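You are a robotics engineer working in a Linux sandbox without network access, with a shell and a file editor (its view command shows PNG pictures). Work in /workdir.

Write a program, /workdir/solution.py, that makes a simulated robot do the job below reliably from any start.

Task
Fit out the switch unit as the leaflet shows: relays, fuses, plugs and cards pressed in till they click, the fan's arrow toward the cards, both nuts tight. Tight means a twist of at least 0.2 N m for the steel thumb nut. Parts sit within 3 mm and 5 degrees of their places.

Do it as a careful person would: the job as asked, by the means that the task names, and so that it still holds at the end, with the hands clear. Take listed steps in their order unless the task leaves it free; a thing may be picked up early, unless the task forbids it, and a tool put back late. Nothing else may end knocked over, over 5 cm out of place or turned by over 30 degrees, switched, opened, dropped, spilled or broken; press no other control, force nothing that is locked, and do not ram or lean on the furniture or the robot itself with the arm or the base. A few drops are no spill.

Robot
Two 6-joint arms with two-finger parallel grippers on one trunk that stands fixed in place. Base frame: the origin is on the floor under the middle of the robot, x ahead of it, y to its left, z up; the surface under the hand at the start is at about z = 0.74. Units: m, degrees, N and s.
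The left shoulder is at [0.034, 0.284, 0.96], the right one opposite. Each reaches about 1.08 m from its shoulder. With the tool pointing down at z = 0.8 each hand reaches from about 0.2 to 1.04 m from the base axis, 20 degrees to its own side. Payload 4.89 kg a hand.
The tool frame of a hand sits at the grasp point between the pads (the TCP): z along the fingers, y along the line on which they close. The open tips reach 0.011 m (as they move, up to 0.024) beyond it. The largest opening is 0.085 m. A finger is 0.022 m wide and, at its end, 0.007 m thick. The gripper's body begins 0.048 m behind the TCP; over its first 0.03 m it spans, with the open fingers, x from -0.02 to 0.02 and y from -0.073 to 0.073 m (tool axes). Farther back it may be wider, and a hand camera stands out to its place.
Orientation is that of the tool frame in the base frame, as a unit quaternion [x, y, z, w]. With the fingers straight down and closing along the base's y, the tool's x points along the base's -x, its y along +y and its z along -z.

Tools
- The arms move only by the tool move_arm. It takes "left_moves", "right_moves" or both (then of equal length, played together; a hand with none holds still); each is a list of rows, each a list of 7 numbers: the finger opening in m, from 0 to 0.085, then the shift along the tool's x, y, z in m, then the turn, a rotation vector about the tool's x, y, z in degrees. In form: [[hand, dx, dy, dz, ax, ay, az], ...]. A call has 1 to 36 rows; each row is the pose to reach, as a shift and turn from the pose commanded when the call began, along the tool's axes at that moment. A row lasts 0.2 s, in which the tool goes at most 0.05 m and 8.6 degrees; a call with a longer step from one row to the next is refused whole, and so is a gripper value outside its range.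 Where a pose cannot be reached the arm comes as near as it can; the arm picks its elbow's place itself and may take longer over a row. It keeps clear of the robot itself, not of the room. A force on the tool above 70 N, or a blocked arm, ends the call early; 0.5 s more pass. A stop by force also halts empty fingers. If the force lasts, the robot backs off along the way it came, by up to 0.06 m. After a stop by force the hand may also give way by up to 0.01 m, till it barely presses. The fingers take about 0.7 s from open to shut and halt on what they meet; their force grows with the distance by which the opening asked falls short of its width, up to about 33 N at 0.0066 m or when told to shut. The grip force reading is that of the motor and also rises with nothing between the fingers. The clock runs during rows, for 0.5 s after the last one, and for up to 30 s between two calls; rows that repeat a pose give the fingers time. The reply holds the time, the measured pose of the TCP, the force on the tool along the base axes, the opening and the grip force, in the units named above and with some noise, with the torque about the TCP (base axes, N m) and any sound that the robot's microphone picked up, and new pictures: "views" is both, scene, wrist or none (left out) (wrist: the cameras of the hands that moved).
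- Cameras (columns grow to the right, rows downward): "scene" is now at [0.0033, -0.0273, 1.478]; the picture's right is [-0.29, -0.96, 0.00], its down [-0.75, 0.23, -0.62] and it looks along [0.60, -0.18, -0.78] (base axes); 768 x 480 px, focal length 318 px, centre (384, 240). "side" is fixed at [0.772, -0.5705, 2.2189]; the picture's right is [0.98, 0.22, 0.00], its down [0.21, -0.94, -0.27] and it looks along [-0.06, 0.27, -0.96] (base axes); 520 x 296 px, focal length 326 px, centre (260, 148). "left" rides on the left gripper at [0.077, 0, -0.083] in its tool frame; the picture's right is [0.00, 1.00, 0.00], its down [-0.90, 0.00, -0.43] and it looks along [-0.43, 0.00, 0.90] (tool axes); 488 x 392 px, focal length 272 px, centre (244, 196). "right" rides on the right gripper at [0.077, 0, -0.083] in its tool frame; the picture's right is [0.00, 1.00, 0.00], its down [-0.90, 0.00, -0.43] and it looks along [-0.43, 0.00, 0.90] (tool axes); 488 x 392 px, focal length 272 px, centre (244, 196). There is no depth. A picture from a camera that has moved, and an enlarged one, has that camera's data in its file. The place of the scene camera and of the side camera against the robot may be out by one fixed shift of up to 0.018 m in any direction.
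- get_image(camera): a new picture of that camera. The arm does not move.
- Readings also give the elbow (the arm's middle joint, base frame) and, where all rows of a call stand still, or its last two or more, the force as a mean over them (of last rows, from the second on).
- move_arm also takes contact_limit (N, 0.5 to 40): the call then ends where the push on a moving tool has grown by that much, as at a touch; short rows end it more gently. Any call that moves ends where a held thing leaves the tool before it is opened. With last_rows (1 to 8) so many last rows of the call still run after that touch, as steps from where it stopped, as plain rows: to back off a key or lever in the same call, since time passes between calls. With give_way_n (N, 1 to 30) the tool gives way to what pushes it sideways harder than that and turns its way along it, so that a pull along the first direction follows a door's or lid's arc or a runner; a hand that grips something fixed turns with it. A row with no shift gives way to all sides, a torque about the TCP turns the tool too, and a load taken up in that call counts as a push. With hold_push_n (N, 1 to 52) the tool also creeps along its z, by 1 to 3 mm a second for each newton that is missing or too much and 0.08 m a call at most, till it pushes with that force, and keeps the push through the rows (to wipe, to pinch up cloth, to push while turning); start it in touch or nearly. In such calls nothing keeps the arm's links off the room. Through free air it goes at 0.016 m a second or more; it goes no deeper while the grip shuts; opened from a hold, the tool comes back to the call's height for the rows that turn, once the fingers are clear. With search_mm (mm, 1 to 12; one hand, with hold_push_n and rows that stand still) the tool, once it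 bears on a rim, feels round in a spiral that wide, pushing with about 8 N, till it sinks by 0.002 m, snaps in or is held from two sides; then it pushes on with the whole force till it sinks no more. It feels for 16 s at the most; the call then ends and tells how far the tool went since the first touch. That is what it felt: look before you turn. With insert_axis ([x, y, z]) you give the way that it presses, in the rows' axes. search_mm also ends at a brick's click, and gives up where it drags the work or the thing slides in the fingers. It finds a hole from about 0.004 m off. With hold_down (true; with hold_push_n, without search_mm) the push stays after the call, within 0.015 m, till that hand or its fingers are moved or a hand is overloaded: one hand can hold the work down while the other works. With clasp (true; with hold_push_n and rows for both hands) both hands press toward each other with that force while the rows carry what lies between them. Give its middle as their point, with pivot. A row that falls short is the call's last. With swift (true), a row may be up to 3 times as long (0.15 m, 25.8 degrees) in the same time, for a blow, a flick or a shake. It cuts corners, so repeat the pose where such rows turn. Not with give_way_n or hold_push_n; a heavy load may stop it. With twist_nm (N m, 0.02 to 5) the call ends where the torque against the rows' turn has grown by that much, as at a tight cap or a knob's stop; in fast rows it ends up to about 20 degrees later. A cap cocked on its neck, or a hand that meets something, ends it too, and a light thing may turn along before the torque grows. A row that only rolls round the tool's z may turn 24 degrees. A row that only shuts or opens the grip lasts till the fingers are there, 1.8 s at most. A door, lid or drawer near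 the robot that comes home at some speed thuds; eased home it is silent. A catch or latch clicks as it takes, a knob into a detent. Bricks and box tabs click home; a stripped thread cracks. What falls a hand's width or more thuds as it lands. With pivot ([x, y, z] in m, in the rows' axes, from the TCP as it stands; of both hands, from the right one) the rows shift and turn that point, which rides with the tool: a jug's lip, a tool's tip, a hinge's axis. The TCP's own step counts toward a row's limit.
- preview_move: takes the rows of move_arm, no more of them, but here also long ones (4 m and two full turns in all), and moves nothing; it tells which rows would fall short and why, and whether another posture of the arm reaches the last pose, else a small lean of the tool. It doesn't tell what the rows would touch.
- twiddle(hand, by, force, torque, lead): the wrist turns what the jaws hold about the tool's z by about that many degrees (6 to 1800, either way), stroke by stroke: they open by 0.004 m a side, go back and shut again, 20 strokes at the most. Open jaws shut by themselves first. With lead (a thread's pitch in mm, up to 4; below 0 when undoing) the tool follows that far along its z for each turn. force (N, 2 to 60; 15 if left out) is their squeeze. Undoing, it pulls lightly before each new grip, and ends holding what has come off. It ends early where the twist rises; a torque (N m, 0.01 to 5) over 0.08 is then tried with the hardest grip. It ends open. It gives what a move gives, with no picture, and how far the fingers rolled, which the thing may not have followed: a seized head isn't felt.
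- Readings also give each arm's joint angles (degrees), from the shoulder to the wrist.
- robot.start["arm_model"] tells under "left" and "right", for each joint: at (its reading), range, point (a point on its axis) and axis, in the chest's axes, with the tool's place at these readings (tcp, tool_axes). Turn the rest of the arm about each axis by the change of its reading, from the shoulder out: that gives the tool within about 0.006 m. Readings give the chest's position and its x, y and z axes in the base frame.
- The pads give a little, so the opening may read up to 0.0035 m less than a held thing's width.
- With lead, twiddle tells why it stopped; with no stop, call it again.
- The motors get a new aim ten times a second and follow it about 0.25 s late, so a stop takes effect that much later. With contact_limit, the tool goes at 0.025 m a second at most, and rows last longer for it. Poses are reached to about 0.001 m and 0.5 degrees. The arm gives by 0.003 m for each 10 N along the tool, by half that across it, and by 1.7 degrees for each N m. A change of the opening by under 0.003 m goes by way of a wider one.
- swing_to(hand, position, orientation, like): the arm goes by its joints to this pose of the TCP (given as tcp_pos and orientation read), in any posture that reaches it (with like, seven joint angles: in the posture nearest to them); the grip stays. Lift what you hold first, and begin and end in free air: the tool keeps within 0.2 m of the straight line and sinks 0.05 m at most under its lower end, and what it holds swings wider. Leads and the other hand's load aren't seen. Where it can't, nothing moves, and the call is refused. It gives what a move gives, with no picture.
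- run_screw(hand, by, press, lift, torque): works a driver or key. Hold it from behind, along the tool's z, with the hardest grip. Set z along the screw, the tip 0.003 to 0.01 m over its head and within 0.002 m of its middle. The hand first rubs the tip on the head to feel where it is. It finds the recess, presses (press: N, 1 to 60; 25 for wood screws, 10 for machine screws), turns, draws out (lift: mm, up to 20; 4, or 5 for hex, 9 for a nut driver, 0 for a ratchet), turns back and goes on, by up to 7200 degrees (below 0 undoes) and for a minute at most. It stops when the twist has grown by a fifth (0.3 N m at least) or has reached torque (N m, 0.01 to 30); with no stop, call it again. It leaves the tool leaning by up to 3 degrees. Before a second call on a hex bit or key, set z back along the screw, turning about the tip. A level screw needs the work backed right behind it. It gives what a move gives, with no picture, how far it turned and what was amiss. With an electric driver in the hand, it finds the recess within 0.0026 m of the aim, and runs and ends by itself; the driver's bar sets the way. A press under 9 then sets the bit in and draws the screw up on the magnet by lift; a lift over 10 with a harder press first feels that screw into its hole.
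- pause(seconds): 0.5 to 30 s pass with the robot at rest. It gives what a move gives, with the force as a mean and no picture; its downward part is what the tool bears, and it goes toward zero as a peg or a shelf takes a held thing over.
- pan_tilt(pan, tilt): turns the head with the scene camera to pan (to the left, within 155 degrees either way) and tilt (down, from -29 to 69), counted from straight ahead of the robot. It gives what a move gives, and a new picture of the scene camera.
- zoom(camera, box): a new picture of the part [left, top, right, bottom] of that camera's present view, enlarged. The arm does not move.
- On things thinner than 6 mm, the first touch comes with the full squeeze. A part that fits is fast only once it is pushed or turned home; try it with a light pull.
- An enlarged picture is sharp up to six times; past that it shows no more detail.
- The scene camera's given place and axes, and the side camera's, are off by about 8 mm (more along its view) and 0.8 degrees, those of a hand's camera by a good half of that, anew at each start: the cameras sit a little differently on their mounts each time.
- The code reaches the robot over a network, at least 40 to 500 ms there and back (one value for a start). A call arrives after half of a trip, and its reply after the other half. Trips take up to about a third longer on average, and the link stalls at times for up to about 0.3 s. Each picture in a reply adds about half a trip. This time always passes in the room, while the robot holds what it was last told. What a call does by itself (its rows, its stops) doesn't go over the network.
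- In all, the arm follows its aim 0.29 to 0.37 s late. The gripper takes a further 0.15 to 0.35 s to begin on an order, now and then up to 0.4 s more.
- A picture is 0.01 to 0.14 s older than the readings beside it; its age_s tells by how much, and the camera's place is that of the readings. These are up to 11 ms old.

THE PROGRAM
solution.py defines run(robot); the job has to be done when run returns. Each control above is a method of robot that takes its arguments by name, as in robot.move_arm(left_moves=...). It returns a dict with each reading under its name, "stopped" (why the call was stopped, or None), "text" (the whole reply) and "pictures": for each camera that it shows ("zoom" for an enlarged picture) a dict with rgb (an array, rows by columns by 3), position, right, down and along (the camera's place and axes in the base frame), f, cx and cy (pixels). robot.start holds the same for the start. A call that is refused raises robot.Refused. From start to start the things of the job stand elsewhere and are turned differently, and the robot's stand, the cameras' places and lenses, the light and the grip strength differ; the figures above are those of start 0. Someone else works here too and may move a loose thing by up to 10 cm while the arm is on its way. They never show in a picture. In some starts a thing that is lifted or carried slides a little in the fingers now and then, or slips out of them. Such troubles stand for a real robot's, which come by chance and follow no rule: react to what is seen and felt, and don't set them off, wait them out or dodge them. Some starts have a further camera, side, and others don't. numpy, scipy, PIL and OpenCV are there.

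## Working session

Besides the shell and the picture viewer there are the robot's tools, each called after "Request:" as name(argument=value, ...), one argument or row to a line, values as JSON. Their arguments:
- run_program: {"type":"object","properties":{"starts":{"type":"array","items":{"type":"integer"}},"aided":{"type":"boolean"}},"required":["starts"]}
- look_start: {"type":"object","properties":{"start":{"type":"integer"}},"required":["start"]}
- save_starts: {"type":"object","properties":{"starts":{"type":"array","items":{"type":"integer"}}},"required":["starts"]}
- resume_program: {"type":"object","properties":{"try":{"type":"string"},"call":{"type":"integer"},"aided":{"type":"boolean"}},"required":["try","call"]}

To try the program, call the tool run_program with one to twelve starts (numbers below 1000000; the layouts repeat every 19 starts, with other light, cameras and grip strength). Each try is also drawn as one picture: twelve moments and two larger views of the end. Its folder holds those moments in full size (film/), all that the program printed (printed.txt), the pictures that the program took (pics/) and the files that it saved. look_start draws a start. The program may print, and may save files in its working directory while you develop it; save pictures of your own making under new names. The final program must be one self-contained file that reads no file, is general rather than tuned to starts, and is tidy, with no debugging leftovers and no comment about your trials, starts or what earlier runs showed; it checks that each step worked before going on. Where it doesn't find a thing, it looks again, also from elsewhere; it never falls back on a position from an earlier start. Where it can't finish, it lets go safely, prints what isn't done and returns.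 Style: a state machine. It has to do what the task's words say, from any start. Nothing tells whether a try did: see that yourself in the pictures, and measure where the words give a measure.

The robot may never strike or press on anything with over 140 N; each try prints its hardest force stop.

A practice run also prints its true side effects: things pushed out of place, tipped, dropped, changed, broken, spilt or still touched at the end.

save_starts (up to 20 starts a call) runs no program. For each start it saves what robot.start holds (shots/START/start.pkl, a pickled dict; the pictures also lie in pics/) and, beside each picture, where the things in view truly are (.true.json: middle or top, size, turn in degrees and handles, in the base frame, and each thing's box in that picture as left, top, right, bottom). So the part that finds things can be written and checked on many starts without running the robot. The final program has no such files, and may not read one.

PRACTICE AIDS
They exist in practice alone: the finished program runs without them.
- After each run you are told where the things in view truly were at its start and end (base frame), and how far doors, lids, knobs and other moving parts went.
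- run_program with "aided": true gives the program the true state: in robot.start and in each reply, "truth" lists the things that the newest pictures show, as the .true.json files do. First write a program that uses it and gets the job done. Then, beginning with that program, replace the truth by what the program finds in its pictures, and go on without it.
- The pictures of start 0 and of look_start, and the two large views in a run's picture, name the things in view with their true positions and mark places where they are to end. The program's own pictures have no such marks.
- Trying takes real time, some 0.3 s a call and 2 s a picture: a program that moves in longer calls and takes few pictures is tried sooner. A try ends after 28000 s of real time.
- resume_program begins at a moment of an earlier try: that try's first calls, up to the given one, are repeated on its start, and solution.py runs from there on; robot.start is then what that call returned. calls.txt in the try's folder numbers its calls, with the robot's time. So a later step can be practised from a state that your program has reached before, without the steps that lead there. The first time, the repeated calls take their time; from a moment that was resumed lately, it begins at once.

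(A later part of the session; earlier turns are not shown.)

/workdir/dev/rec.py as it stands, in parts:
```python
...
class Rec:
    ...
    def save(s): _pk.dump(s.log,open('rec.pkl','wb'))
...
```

```bash
cd /workdir; wc -l solution.py; md5sum solution.py; grep -c 'log(' solution.py; ls runs | tail -15
```

```text
2491 solution.py
2c42c260e795f2d3234e67e593ee29ec  solution.py
0
027_start112
027_start113
027_start114
027_start115
027_start116
027_start117
027_start118
027_start119
028_start2
029_start2
030_start2
031_start2
032_start2
033_start2
034_start135
```

View /workdir/runs/034_start135/film.png

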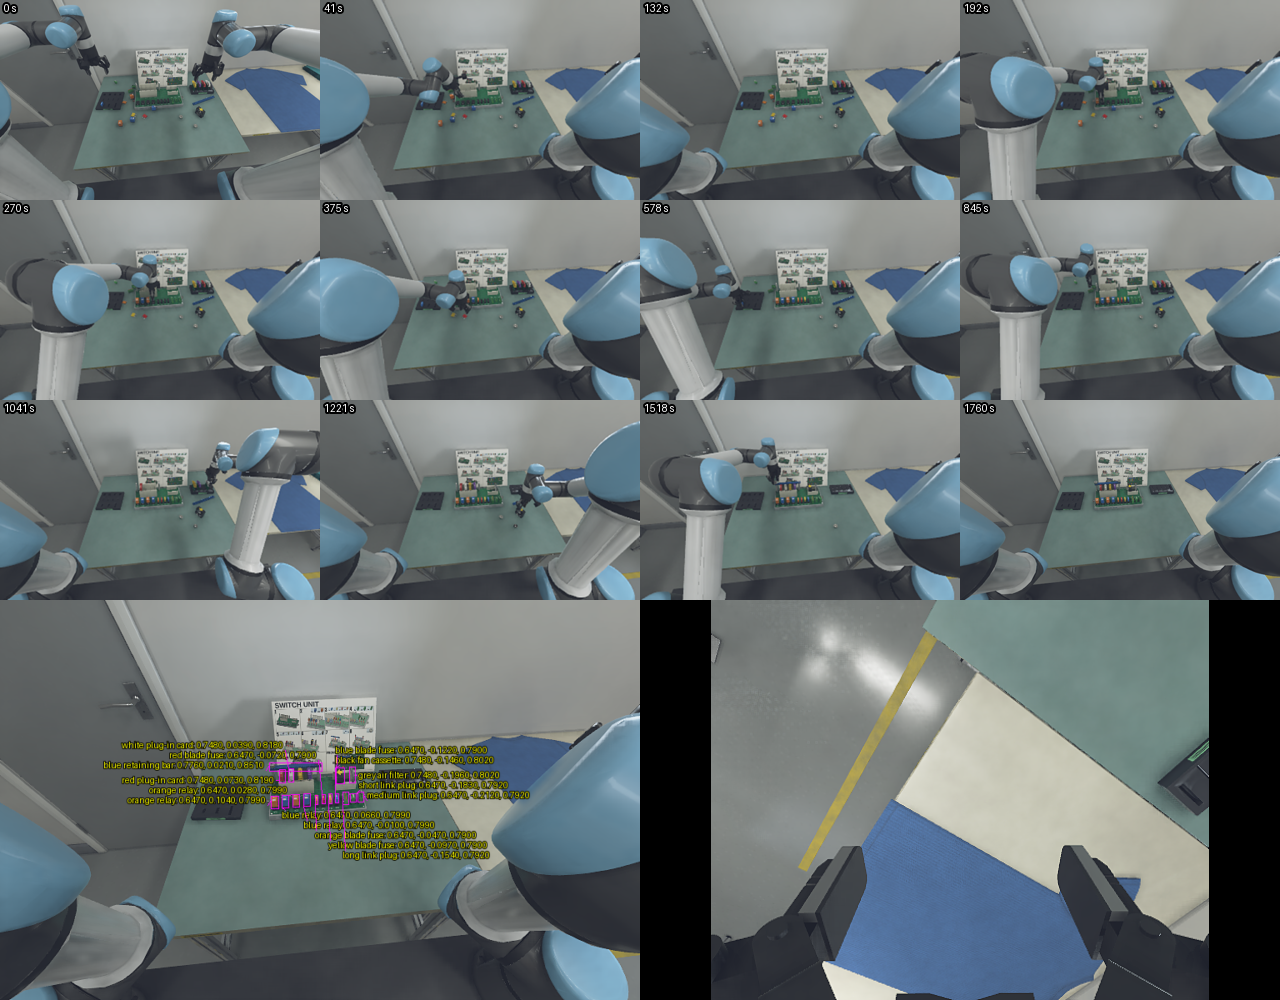

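```bash
cd /workdir; cp solution.py tmp/solution_034.py; ls runs/027_start110/pics | tail -12; tail -5 runs/027_start110/printed.txt; ls runs/027_start110/pics/*.png | wc -l
```

```text
783_right.json
783_right.png
785_right.json
785_right.png
787_right.json
787_right.png
789_right.json
789_right.png
790_zoom.json
790_zoom.png
792_zoom.json
792_zoom.png
the unit is fitted out
230
```

Request:
run_program(
  starts=[120,121,122,123,124,125],
)

```text
start 120: the program ran to its end; ended at 1482 s after 751 calls; force stops 0; side effects: none; picture: runs/035_start120/film.png
truly, at the start (base frame, m): black fan cassette middle [0.471, -0.273, 0.77], turned 78.0 degrees; grey air filter middle [0.716, -0.354, 0.774], turned -88.0 degrees; blue retaining bar middle [0.589, -0.297, 0.745], turned -93.0 degrees; orange relay middle [0.522, 0.415, 0.763], turned -20.0 degrees; blue relay middle [0.613, 0.508, 0.763], turned 65.0 degrees; orange relay middle [0.47, 0.144, 0.763], turned -132.0 degrees; blue relay middle [0.412, 0.25, 0.763], turned 131.0 degrees; orange blade fuse middle [0.892, 0.404, 0.744], turned 91.0 degrees; red blade fuse middle [0.644, 0.249, 0.749], turned -24.0 degrees; yellow blade fuse middle [0.54, 0.105, 0.744], turned -9.0 degrees; blue blade fuse middle [0.538, 0.175, 0.744], turned -144.0 degrees; long link plug middle [0.894, 0.29, 0.758], turned 140.0 degrees; short link plug middle [0.864, 0.35, 0.758], turned 138.0 degrees; medium link plug middle [0.845, 0.253, 0.758], turned 177.0 degrees; red plug-in card middle [0.713, -0.281, 0.789], turned -88.0 degrees; white plug-in card middle [0.715, -0.318, 0.789], turned -88.0 degrees
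truly, at the end (base frame, m): black fan cassette middle [0.698, -0.047, 0.802], turned -90.0 degrees; grey air filter middle [0.698, -0.096, 0.802], turned 90.0 degrees; blue retaining bar middle [0.726, 0.123, 0.851], turned -90.0 degrees; orange relay middle [0.597, 0.128, 0.799], turned -90.0 degrees; blue relay middle [0.597, 0.09, 0.799], turned -90.0 degrees; orange relay middle [0.597, 0.204, 0.799], turned -90.0 degrees; blue relay middle [0.597, 0.166, 0.799], turned -90.0 degrees; orange blade fuse middle [0.597, 0.053, 0.79], turned 90.0 degrees; red blade fuse middle [0.597, 0.028, 0.79], turned 90.0 degrees; yellow blade fuse middle [0.597, 0.003, 0.79], turned 90.0 degrees; blue blade fuse middle [0.597, -0.022, 0.79], turned 90.0 degrees; long link plug middle [0.597, -0.054, 0.792], turned 90.0 degrees; short link plug middle [0.597, -0.083, 0.792], turned 90.0 degrees; medium link plug middle [0.597, -0.112, 0.792], turned 90.0 degrees; red plug-in card middle [0.698, 0.173, 0.818], turned -90.0 degrees; white plug-in card middle [0.698, 0.139, 0.818], turned -90.0 degrees
fan: the arm fell short
bar: the bar has slipped out
the unit is fitted out

start 121: the program ran to its end; ended at 1650 s after 779 calls; force stops 0; side effects: none; picture: runs/035_start121/film.png
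truly, at the start (base frame, m): black fan cassette middle [0.461, -0.505, 0.77], turned 57.0 degrees; grey air filter middle [0.698, -0.417, 0.774], turned -101.0 degrees; blue retaining bar middle [0.613, -0.424, 0.745], turned -84.0 degrees; orange relay middle [0.707, 0.408, 0.763], turned -1.0 degrees; blue relay middle [0.364, 0.171, 0.763], turned -80.0 degrees; orange relay middle [0.854, 0.276, 0.763], turned 163.0 degrees; blue relay middle [0.542, -0.048, 0.763], turned 72.0 degrees; orange blade fuse middle [0.449, 0.102, 0.744], turned -51.0 degrees; red blade fuse middle [0.442, 0.277, 0.744], turned 119.0 degrees; yellow blade fuse middle [0.816, 0.1, 0.744], turned -123.0 degrees; blue blade fuse middle [0.477, -0.029, 0.744], turned -102.0 degrees; long link plug middle [0.802, 0.217, 0.758], turned -66.0 degrees; short link plug middle [0.628, 0.145, 0.758], turned -44.0 degrees; medium link plug middle [0.789, 0.267, 0.758], turned 76.0 degrees; red plug-in card middle [0.712, -0.344, 0.789], turned -101.0 degrees; white plug-in card middle [0.705, -0.381, 0.789], turned -101.0 degrees
truly, at the end (base frame, m): black fan cassette middle [0.698, -0.146, 0.802], turned -90.0 degrees; grey air filter middle [0.698, -0.196, 0.802], turned 90.0 degrees; blue retaining bar middle [0.726, 0.022, 0.851], turned -90.0 degrees; orange relay middle [0.597, 0.028, 0.799], turned -90.0 degrees; blue relay middle [0.597, 0.066, 0.799], turned -90.0 degrees; orange relay middle [0.597, 0.104, 0.799], turned -90.0 degrees; blue relay middle [0.597, -0.01, 0.799], turned -90.0 degrees; orange blade fuse middle [0.597, -0.047, 0.79], turned 90.0 degrees; red blade fuse middle [0.597, -0.072, 0.791], turned 90.0 degrees; yellow blade fuse middle [0.597, -0.097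, 0.79], turned 90.0 degrees; blue blade fuse middle [0.597, -0.122, 0.79], turned 90.0 degrees; long link plug middle [0.597, -0.154, 0.793], turned -90.0 degrees; short link plug middle [0.597, -0.183, 0.792], turned -90.0 degrees; medium link plug middle [0.597, -0.212, 0.792], turned -90.0 degrees; red plug-in card middle [0.698, 0.073, 0.818], turned -90.0 degrees; white plug-in card middle [0.698, 0.039, 0.818], turned -90.0 degrees
right nut: the nut has slipped out
right nut: the nut has slipped out
the unit is fitted out

start 122: the program ran to its end; ended at 1477 s after 712 calls; force stops 0; side effects: none; picture: runs/035_start122/film.png
truly, at the start (base frame, m): black fan cassette middle [0.517, -0.059, 0.77], turned 178.0 degrees; grey air filter middle [0.776, -0.45, 0.774], turned -69.0 degrees; blue retaining bar middle [0.801, -0.515, 0.745], turned -177.0 degrees; orange relay middle [0.664, 0.144, 0.754], turned -92.0 degrees; blue relay middle [0.822, 0.141, 0.763], turned -97.0 degrees; orange relay middle [0.467, 0.068, 0.763], turned 154.0 degrees; blue relay middle [0.948, 0.127, 0.763], turned -113.0 degrees; orange blade fuse middle [0.601, 0.144, 0.744], turned 176.0 degrees; red blade fuse middle [0.46, 0.012, 0.744], turned 35.0 degrees; yellow blade fuse middle [0.511, 0.411, 0.744], turned -45.0 degrees; blue blade fuse middle [0.596, 0.333, 0.744], turned 176.0 degrees; long link plug middle [0.562, 0.03, 0.758], turned 116.0 degrees; short link plug middle [0.852, 0.392, 0.758], turned 48.0 degrees; medium link plug middle [0.422, 0.189, 0.758], turned -95.0 degrees; red plug-in card middle [0.75, -0.382, 0.789], turned -69.0 degrees; white plug-in card middle [0.763, -0.416, 0.789], turned -69.0 degrees
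truly, at the end (base frame, m): black fan cassette middle [0.748, -0.146, 0.802], turned -90.0 degrees; grey air filter middle [0.748, -0.196, 0.802], turned 90.0 degrees; blue retaining bar middle [0.777, 0.023, 0.851], turned 90.0 degrees; orange relay middle [0.647, 0.104, 0.799], turned -90.0 degrees; blue relay middle [0.647, 0.066, 0.799], turned -90.0 degrees; orange relay middle [0.647, 0.028, 0.798], turned -90.0 degrees; blue relay middle [0.647, -0.01, 0.798], turned -90.0 degrees; orange blade fuse middle [0.647, -0.047, 0.79], turned 90.0 degrees; red blade fuse middle [0.647, -0.072, 0.79], turned 90.0 degrees; yellow blade fuse middle [0.647, -0.097, 0.79], turned 90.0 degrees; blue blade fuse middle [0.647, -0.122, 0.79], turned 90.0 degrees; long link plug middle [0.647, -0.154, 0.792], turned 90.0 degrees; short link plug middle [0.647, -0.183, 0.792], turned -90.0 degrees; medium link plug middle [0.647, -0.212, 0.792], turned -90.0 degrees; red plug-in card middle [0.748, 0.073, 0.819], turned -90.0 degrees; white plug-in card middle [0.748, 0.039, 0.818], turned -90.0 degrees
the unit is fitted out

start 123: the program ran to its end; ended at 1851 s after 707 calls; force stops 0; side effects: none; picture: runs/035_start123/film.png
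truly, at the start (base frame, m): black fan cassette middle [0.463, -0.358, 0.77], turned -54.0 degrees; grey air filter middle [0.76, -0.41, 0.774], turned -90.0 degrees; blue retaining bar middle [0.589, -0.44, 0.745], turned -6.0 degrees; orange relay middle [0.873, 0.206, 0.763], turned -22.0 degrees; blue relay middle [0.944, 0.292, 0.763], turned 116.0 degrees; orange relay middle [0.863, 0.428, 0.763], turned -176.0 degrees; blue relay middle [0.594, 0.115, 0.763], turned -99.0 degrees; orange blade fuse middle [0.487, 0.276, 0.744], turned -1.0 degrees; red blade fuse middle [0.449, 0.111, 0.744], turned 64.0 degrees; yellow blade fuse middle [0.876, 0.291, 0.744], turned -161.0 degrees; blue blade fuse middle [0.748, 0.201, 0.744], turned -169.0 degrees; long link plug middle [0.541, 0.07, 0.758], turned 130.0 degrees; short link plug middle [0.556, 0.392, 0.758], turned 55.0 degrees; medium link plug middle [0.579, 0.452, 0.758], turned 155.0 degrees; red plug-in card middle [0.76, -0.337, 0.789], turned -90.0 degrees; white plug-in card middle [0.76, -0.374, 0.789], turned -90.0 degrees
truly, at the end (base frame, m): black fan cassette middle [0.748, -0.096, 0.802], turned -90.0 degrees; grey air filter middle [0.748, -0.146, 0.802], turned 90.0 degrees; blue retaining bar middle [0.776, 0.073, 0.851], turned 90.0 degrees; orange relay middle [0.647, 0.154, 0.798], turned -90.0 degrees; blue relay middle [0.647, 0.04, 0.799], turned -90.0 degrees; orange relay middle [0.647, 0.078, 0.799], turned -90.0 degrees; blue relay middle [0.647, 0.116, 0.799], turned -90.0 degrees; orange blade fuse middle [0.647, 0.003, 0.79], turned 90.0 degrees; red blade fuse middle [0.647, -0.022, 0.79], turned 90.0 degrees; yellow blade fuse middle [0.647, -0.047, 0.79], turned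 90.0 degrees; blue blade fuse middle [0.647, -0.072, 0.79], turned 90.0 degrees; long link plug middle [0.647, -0.104, 0.793], turned -90.0 degrees; short link plug middle [0.647, -0.133, 0.792], turned -90.0 degrees; medium link plug middle [0.647, -0.162, 0.792], turned 89.0 degrees; red plug-in card middle [0.748, 0.123, 0.818], turned -90.0 degrees; white plug-in card middle [0.748, 0.089, 0.819], turned -90.0 degrees
fuse F3: the yellow fuse sits badly in the hand
the unit is fitted out

start 124: the program ran to its end; ended at 1718 s after 766 calls; force stops 0; side effects: none; picture: runs/035_start124/film.png
truly, at the start (base frame, m): black fan cassette middle [0.532, -0.115, 0.77], turned -141.0 degrees; grey air filter middle [0.755, -0.373, 0.774], turned -98.0 degrees; blue retaining bar middle [0.586, -0.427, 0.745], turned 179.0 degrees; orange relay middle [0.677, 0.226, 0.759], turned -89.0 degrees; blue relay middle [0.551, 0.223, 0.763], turned -27.0 degrees; orange relay middle [0.942, 0.346, 0.763], turned -155.0 degrees; blue relay middle [0.865, 0.179, 0.763], turned 113.0 degrees; orange blade fuse middle [0.567, 0.341, 0.744], turned 19.0 degrees; red blade fuse middle [0.85, 0.26, 0.744], turned 131.0 degrees; yellow blade fuse middle [0.815, 0.211, 0.744], turned 23.0 degrees; blue blade fuse middle [0.492, 0.28, 0.744], turned 122.0 degrees; long link plug middle [0.847, 0.377, 0.758], turned 56.0 degrees; short link plug middle [0.546, 0.423, 0.758], turned 37.0 degrees; medium link plug middle [0.555, 0.174, 0.758], turned -104.0 degrees; red plug-in card middle [0.765, -0.301, 0.789], turned -98.0 degrees; white plug-in card middle [0.76, -0.337, 0.789], turned -98.0 degrees
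truly, at the end (base frame, m): black fan cassette middle [0.748, -0.096, 0.802], turned -90.0 degrees; grey air filter middle [0.748, -0.146, 0.802], turned 90.0 degrees; blue retaining bar middle [0.775, 0.071, 0.851], turned -90.0 degrees; orange relay middle [0.647, 0.154, 0.799], turned -90.0 degrees; blue relay middle [0.647, 0.116, 0.798], turned -90.0 degrees; orange relay middle [0.647, 0.078, 0.799], turned -90.0 degrees; blue relay middle [0.647, 0.04, 0.799], turned -90.0 degrees; orange blade fuse middle [0.647, 0.003, 0.79], turned 90.0 degrees; red blade fuse middle [0.647, -0.022, 0.79], turned 90.0 degrees; yellow blade fuse middle [0.647, -0.047, 0.79], turned 90.0 degrees; blue blade fuse middle [0.647, -0.072, 0.79], turned 90.0 degrees; long link plug middle [0.647, -0.104, 0.792], turned -90.0 degrees; short link plug middle [0.647, -0.133, 0.792], turned -90.0 degrees; medium link plug middle [0.647, -0.162, 0.792], turned 90.0 degrees; red plug-in card middle [0.748, 0.123, 0.819], turned -90.0 degrees; white plug-in card middle [0.748, 0.089, 0.818], turned -90.0 degrees
filter: the filter won't go in
the unit is fitted out

start 125: the program ran to its end; ended at 2023 s after 865 calls; force stops 0; side effects: none; picture: runs/035_start125/film.png
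truly, at the start (base frame, m): black fan cassette middle [0.473, -0.107, 0.77], turned 58.0 degrees; grey air filter middle [0.711, -0.369, 0.774], turned -97.0 degrees; blue retaining bar middle [0.438, -0.427, 0.745], turned -11.0 degrees; orange relay middle [0.849, 0.239, 0.763], turned -143.0 degrees; blue relay middle [0.468, 0.264, 0.763], turned -163.0 degrees; orange relay middle [0.581, 0.448, 0.763], turned -116.0 degrees; blue relay middle [0.446, 0.207, 0.763], turned -56.0 degrees; orange blade fuse middle [0.478, 0.016, 0.744], turned 40.0 degrees; red blade fuse middle [0.669, 0.203, 0.747], turned -149.0 degrees; yellow blade fuse middle [0.843, 0.337, 0.744], turned -112.0 degrees; blue blade fuse middle [0.582, 0.202, 0.744], turned -18.0 degrees; long link plug middle [0.878, 0.155, 0.758], turned 52.0 degrees; short link plug middle [0.418, 0.07, 0.758], turned 10.0 degrees; medium link plug middle [0.451, 0.359, 0.758], turned -166.0 degrees; red plug-in card middle [0.72, -0.296, 0.789], turned -97.0 degrees; white plug-in card middle [0.716, -0.333, 0.789], turned -97.0 degrees
truly, at the end (base frame, m): black fan cassette middle [0.698, -0.096, 0.802], turned -90.0 degrees; grey air filter middle [0.698, -0.146, 0.802], turned 90.0 degrees; blue retaining bar middle [0.726, 0.072, 0.851], turned -90.0 degrees; orange relay middle [0.597, 0.154, 0.799], turned -90.0 degrees; blue relay middle [0.597, 0.04, 0.799], turned -90.0 degrees; orange relay middle [0.597, 0.078, 0.799], turned -90.0 degrees; blue relay middle [0.597, 0.116, 0.799], turned -90.0 degrees; orange blade fuse middle [0.597, 0.003, 0.79], turned 90.0 degrees; red blade fuse middle [0.597, -0.022, 0.79], turned 90.0 degrees; yellow blade fuse middle [0.597, -0.047,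 0.79], turned 90.0 degrees; blue blade fuse middle [0.597, -0.072, 0.79], turned 90.0 degrees; long link plug middle [0.597, -0.104, 0.792], turned 90.0 degrees; short link plug middle [0.597, -0.133, 0.792], turned -90.0 degrees; medium link plug middle [0.597, -0.162, 0.792], turned 90.0 degrees; red plug-in card middle [0.698, 0.123, 0.818], turned -90.0 degrees; white plug-in card middle [0.698, 0.089, 0.818], turned -90.0 degrees
relay K3: the orange relay has slipped out
plug X3: the medium plug has slipped out
right nut: the nut has slipped out
right nut: the nut has slipped out
the unit is fitted out
```

```bash
cd /workdir; md5sum solution.py; cat > tmp/sheet_end.py <<'E'
import glob,sys
from PIL import Image, ImageDraw
runs=['027_start117','027_start118','027_start119','034_start135']+['035_start%d'%s for s in range(120,126)]
W,H=300,240
sheet=Image.new('RGB',(W*6,H*5))
for i,r in enumerate(runs):
    z=sorted(glob.glob(f'runs/{r}/pics/*_zoom.png'))[-2:]
    h=sorted(glob.glob(f'runs/{r}/pics/*_right.png')+glob.glob(f'runs/{r}/pics/*_left.png'))[-1:]
    for k,p in enumerate(h+z):
        im=Image.open(p).convert('RGB'); im.thumbnail((W,H))
        ImageDraw.Draw(im).text((3,3),r[-3:]+' '+p.split('/')[-1],fill=(255,255,0))
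        sheet.paste(im,(W*((i%2)*3+k),H*(i//2)))
sheet.save('tmp/end_sheet.png')
E
python3 tmp/sheet_end.py; for r in runs/027_start11[789] runs/034_start135 runs/035_start12*; do echo $r $(grep -c twiddle $r/calls.txt); done; grep twiddle runs/035_start125/calls.txt | tail -4 | cut -c1-400; ls runs/035_start125 runs/035_start125/film
```

```text
2c42c260e795f2d3234e67e593ee29ec  solution.py
runs/027_start117 6
runs/027_start118 6
runs/027_start119 6
runs/034_start135 6
runs/035_start120 6
runs/035_start121 6
runs/035_start122 6
runs/035_start123 7
runs/035_start124 6
runs/035_start125 6
712 1589.2 s twiddle
837 1901.9 s twiddle
840 1969.1 s twiddle
842 1985.8 s twiddle
runs/035_start125:
calls.txt
film
film.png
pics
printed.txt
solution.py

runs/035_start125/film:
00_0s.png
01_46s.png
02_99s.png
03_201s.png
04_313s.png
05_486s.png
06_678s.png
07_884s.png
08_1093s.png
09_1349s.png
10_1674s.png
11_2023s.png
```

View /workdir/tmp/end_sheet.png

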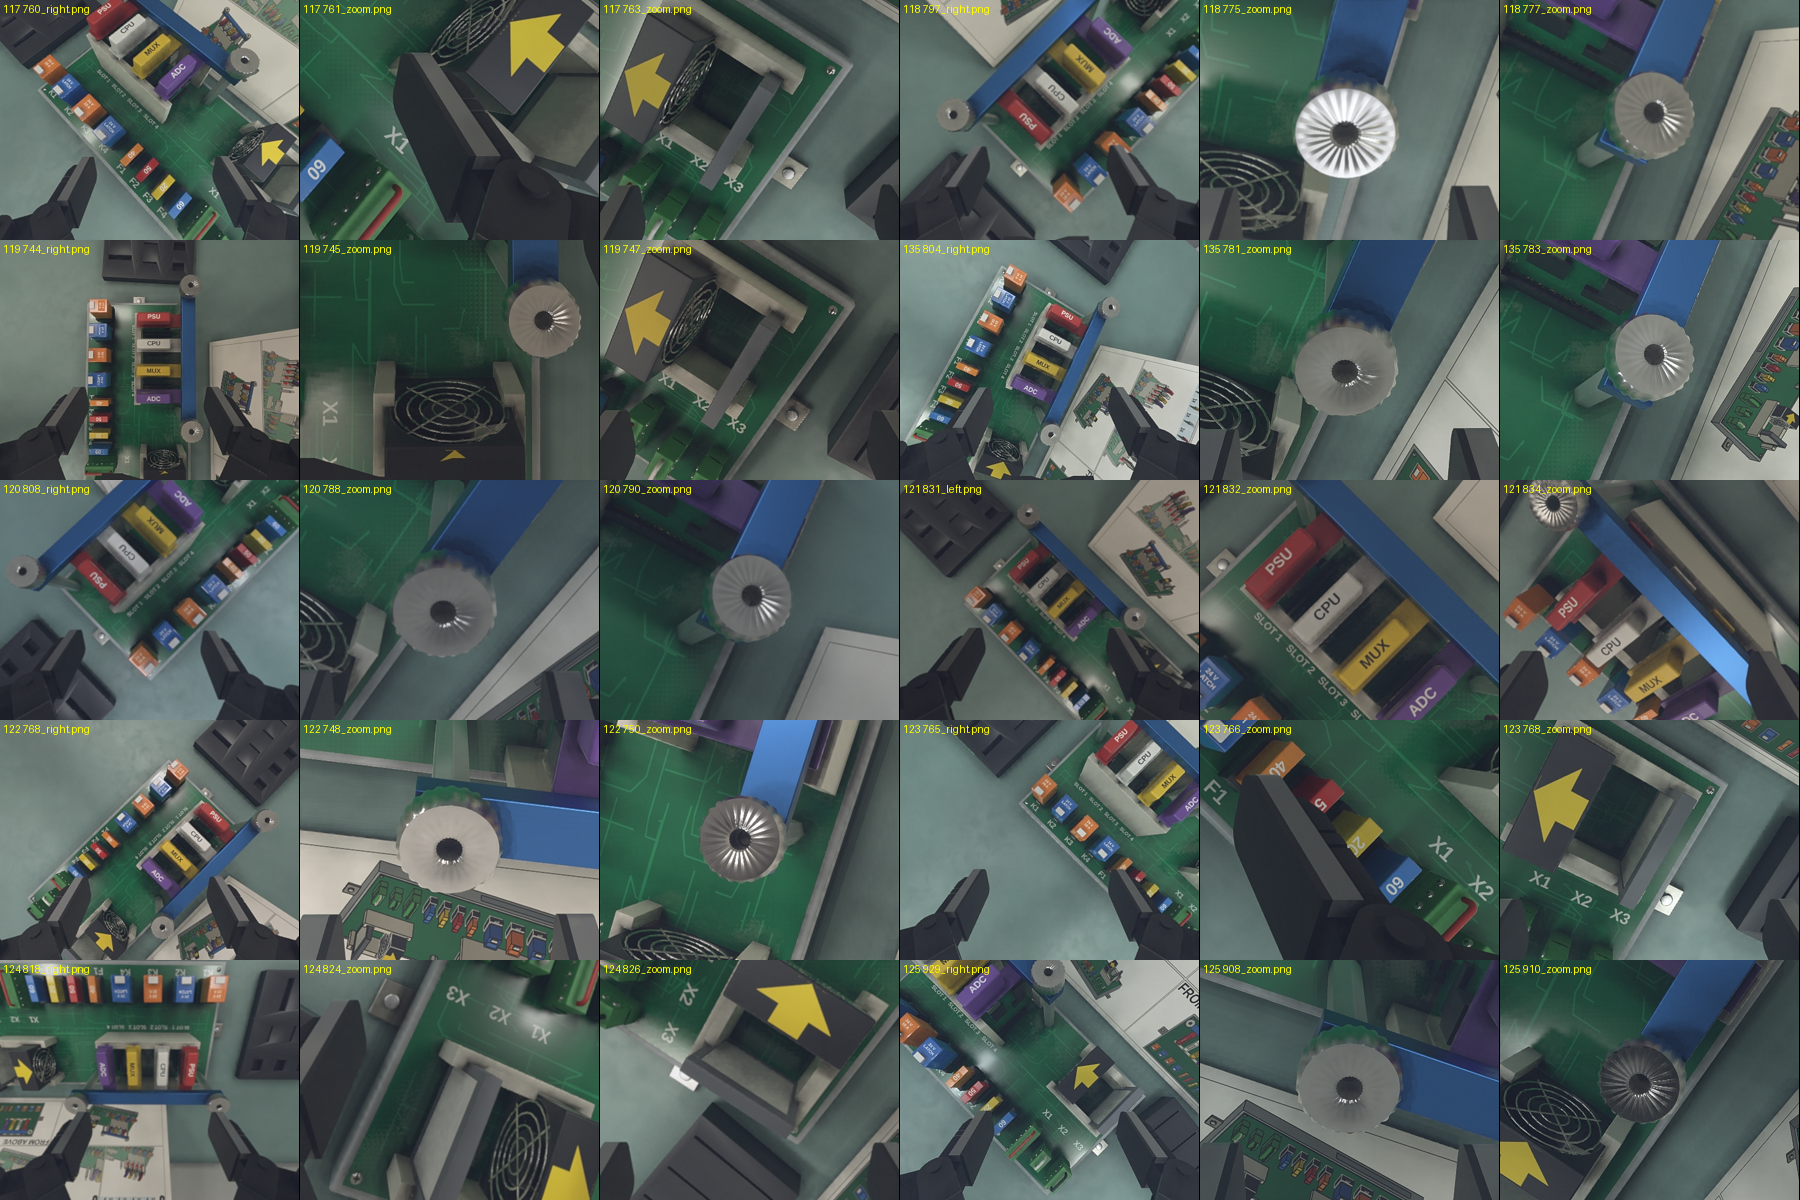

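```bash
cd /workdir; cat > tmp/sheet_end2.py <<'E'
import glob
from PIL import Image, ImageDraw
runs=['027_start117','027_start118','035_start120','035_start123','035_start125']
W,H=300,240
sheet=Image.new('RGB',(W*6,H*5))
for i,r in enumerate(runs):
    h=sorted(glob.glob(f'runs/{r}/pics/*_right.png')+glob.glob(f'runs/{r}/pics/*_left.png'))[-7:-1]
    for k,p in enumerate(h):
        im=Image.open(p).convert('RGB'); im.thumbnail((W,H))
        ImageDraw.Draw(im).text((3,3),r[-3:]+' '+p.split('/')[-1],fill=(255,255,0))
        sheet.paste(im,(W*k,H*i))
sheet.save('tmp/end_sheet2.png')
E
python3 tmp/sheet_end2.py; grep -nEi 'open\(|pickle|imwrite|np\.load|truth|trial|debug|TODO|start [0-9]' solution.py | head; cmp solution.py runs/035_start125/solution.py && echo same
```

```text
1328:        trials = pose(middles + steps[..., :3], turns.reshape(steps.shape[:2] + (3, 3))) @ pose(-middles) @ poses[:, None]
1329:        trials[..., 2, 3] += (floor - apply(trials, shape.points)[..., 2].min(-1)).clip(0)
1330:        areas = weigh(trials.reshape(-1, 4, 4))[0].reshape(steps.shape[:2])
1331:        poses, areas = trials[np.arange(len(poses)), areas.argmax(1)], areas.max(1)
same
```

View /workdir/tmp/end_sheet2.png

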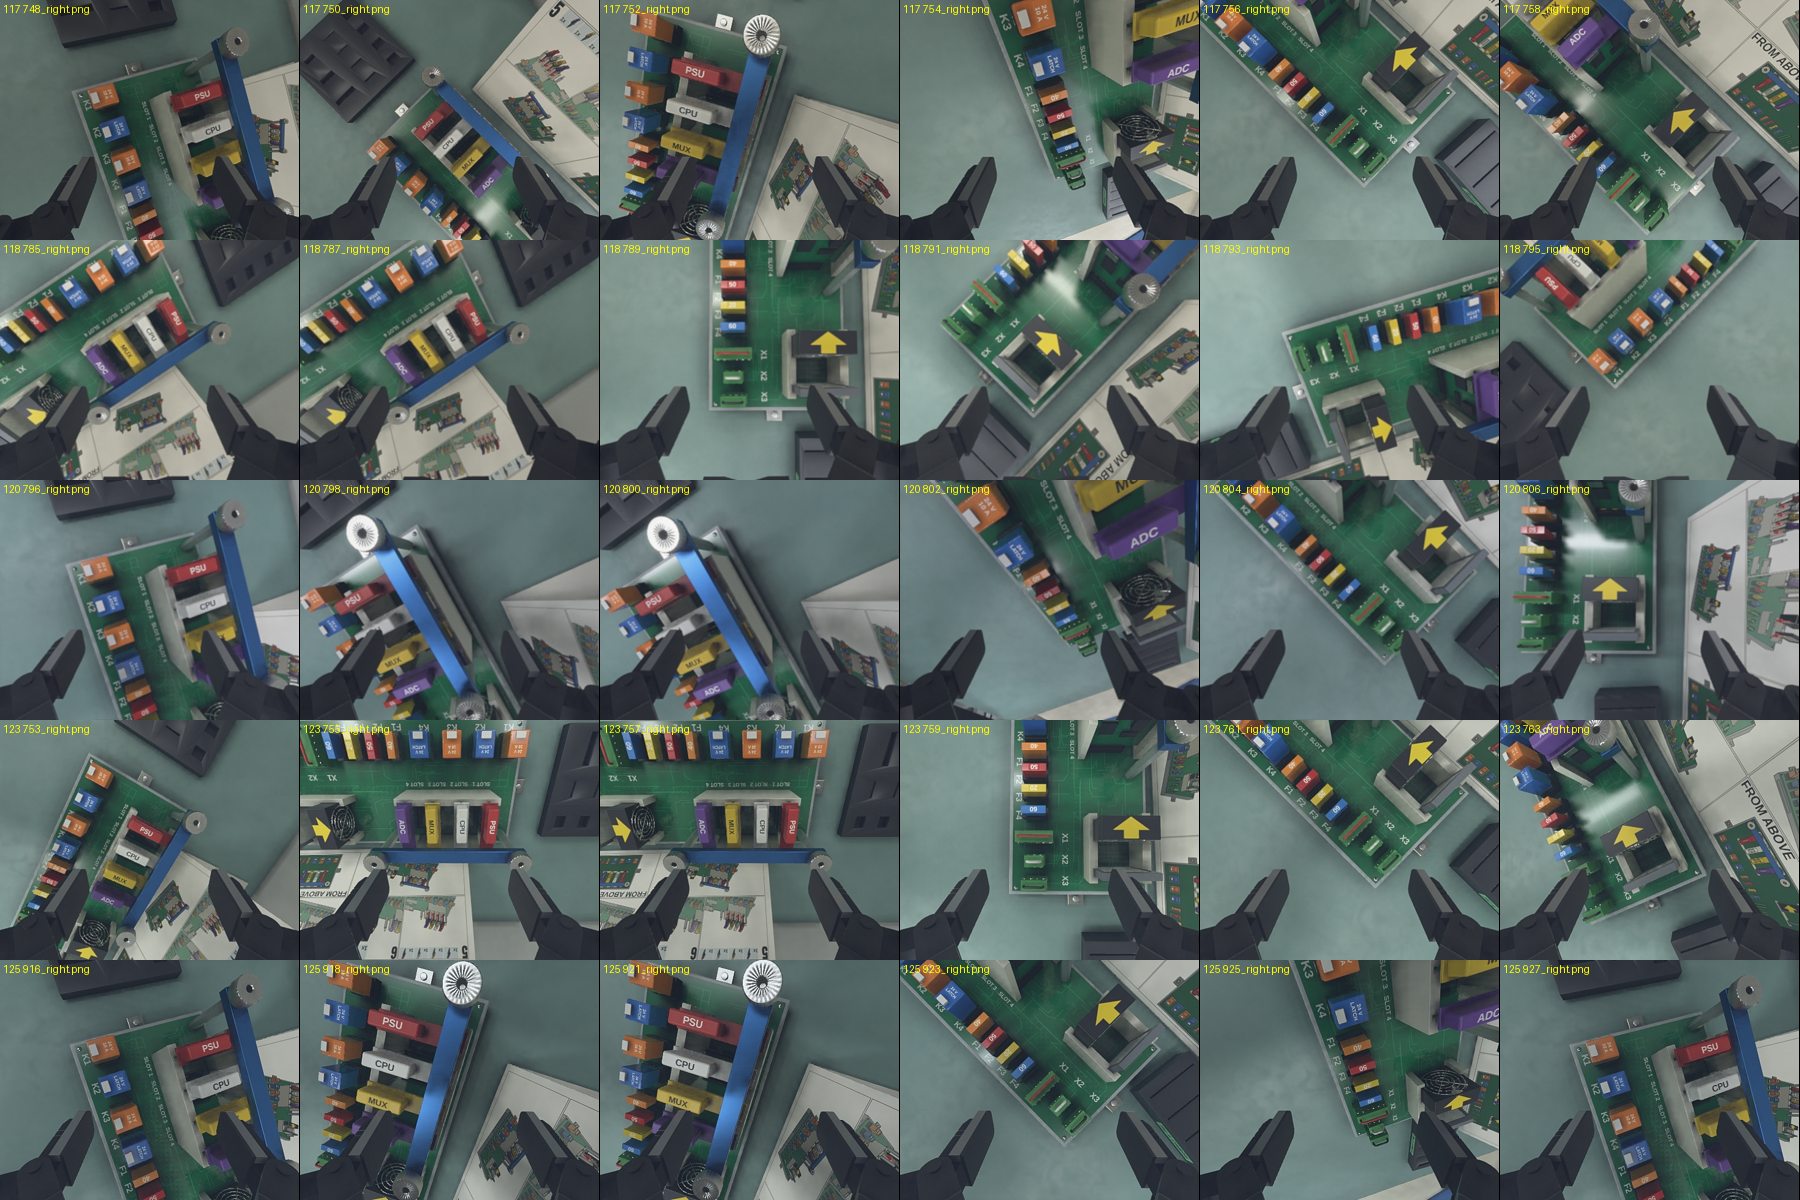

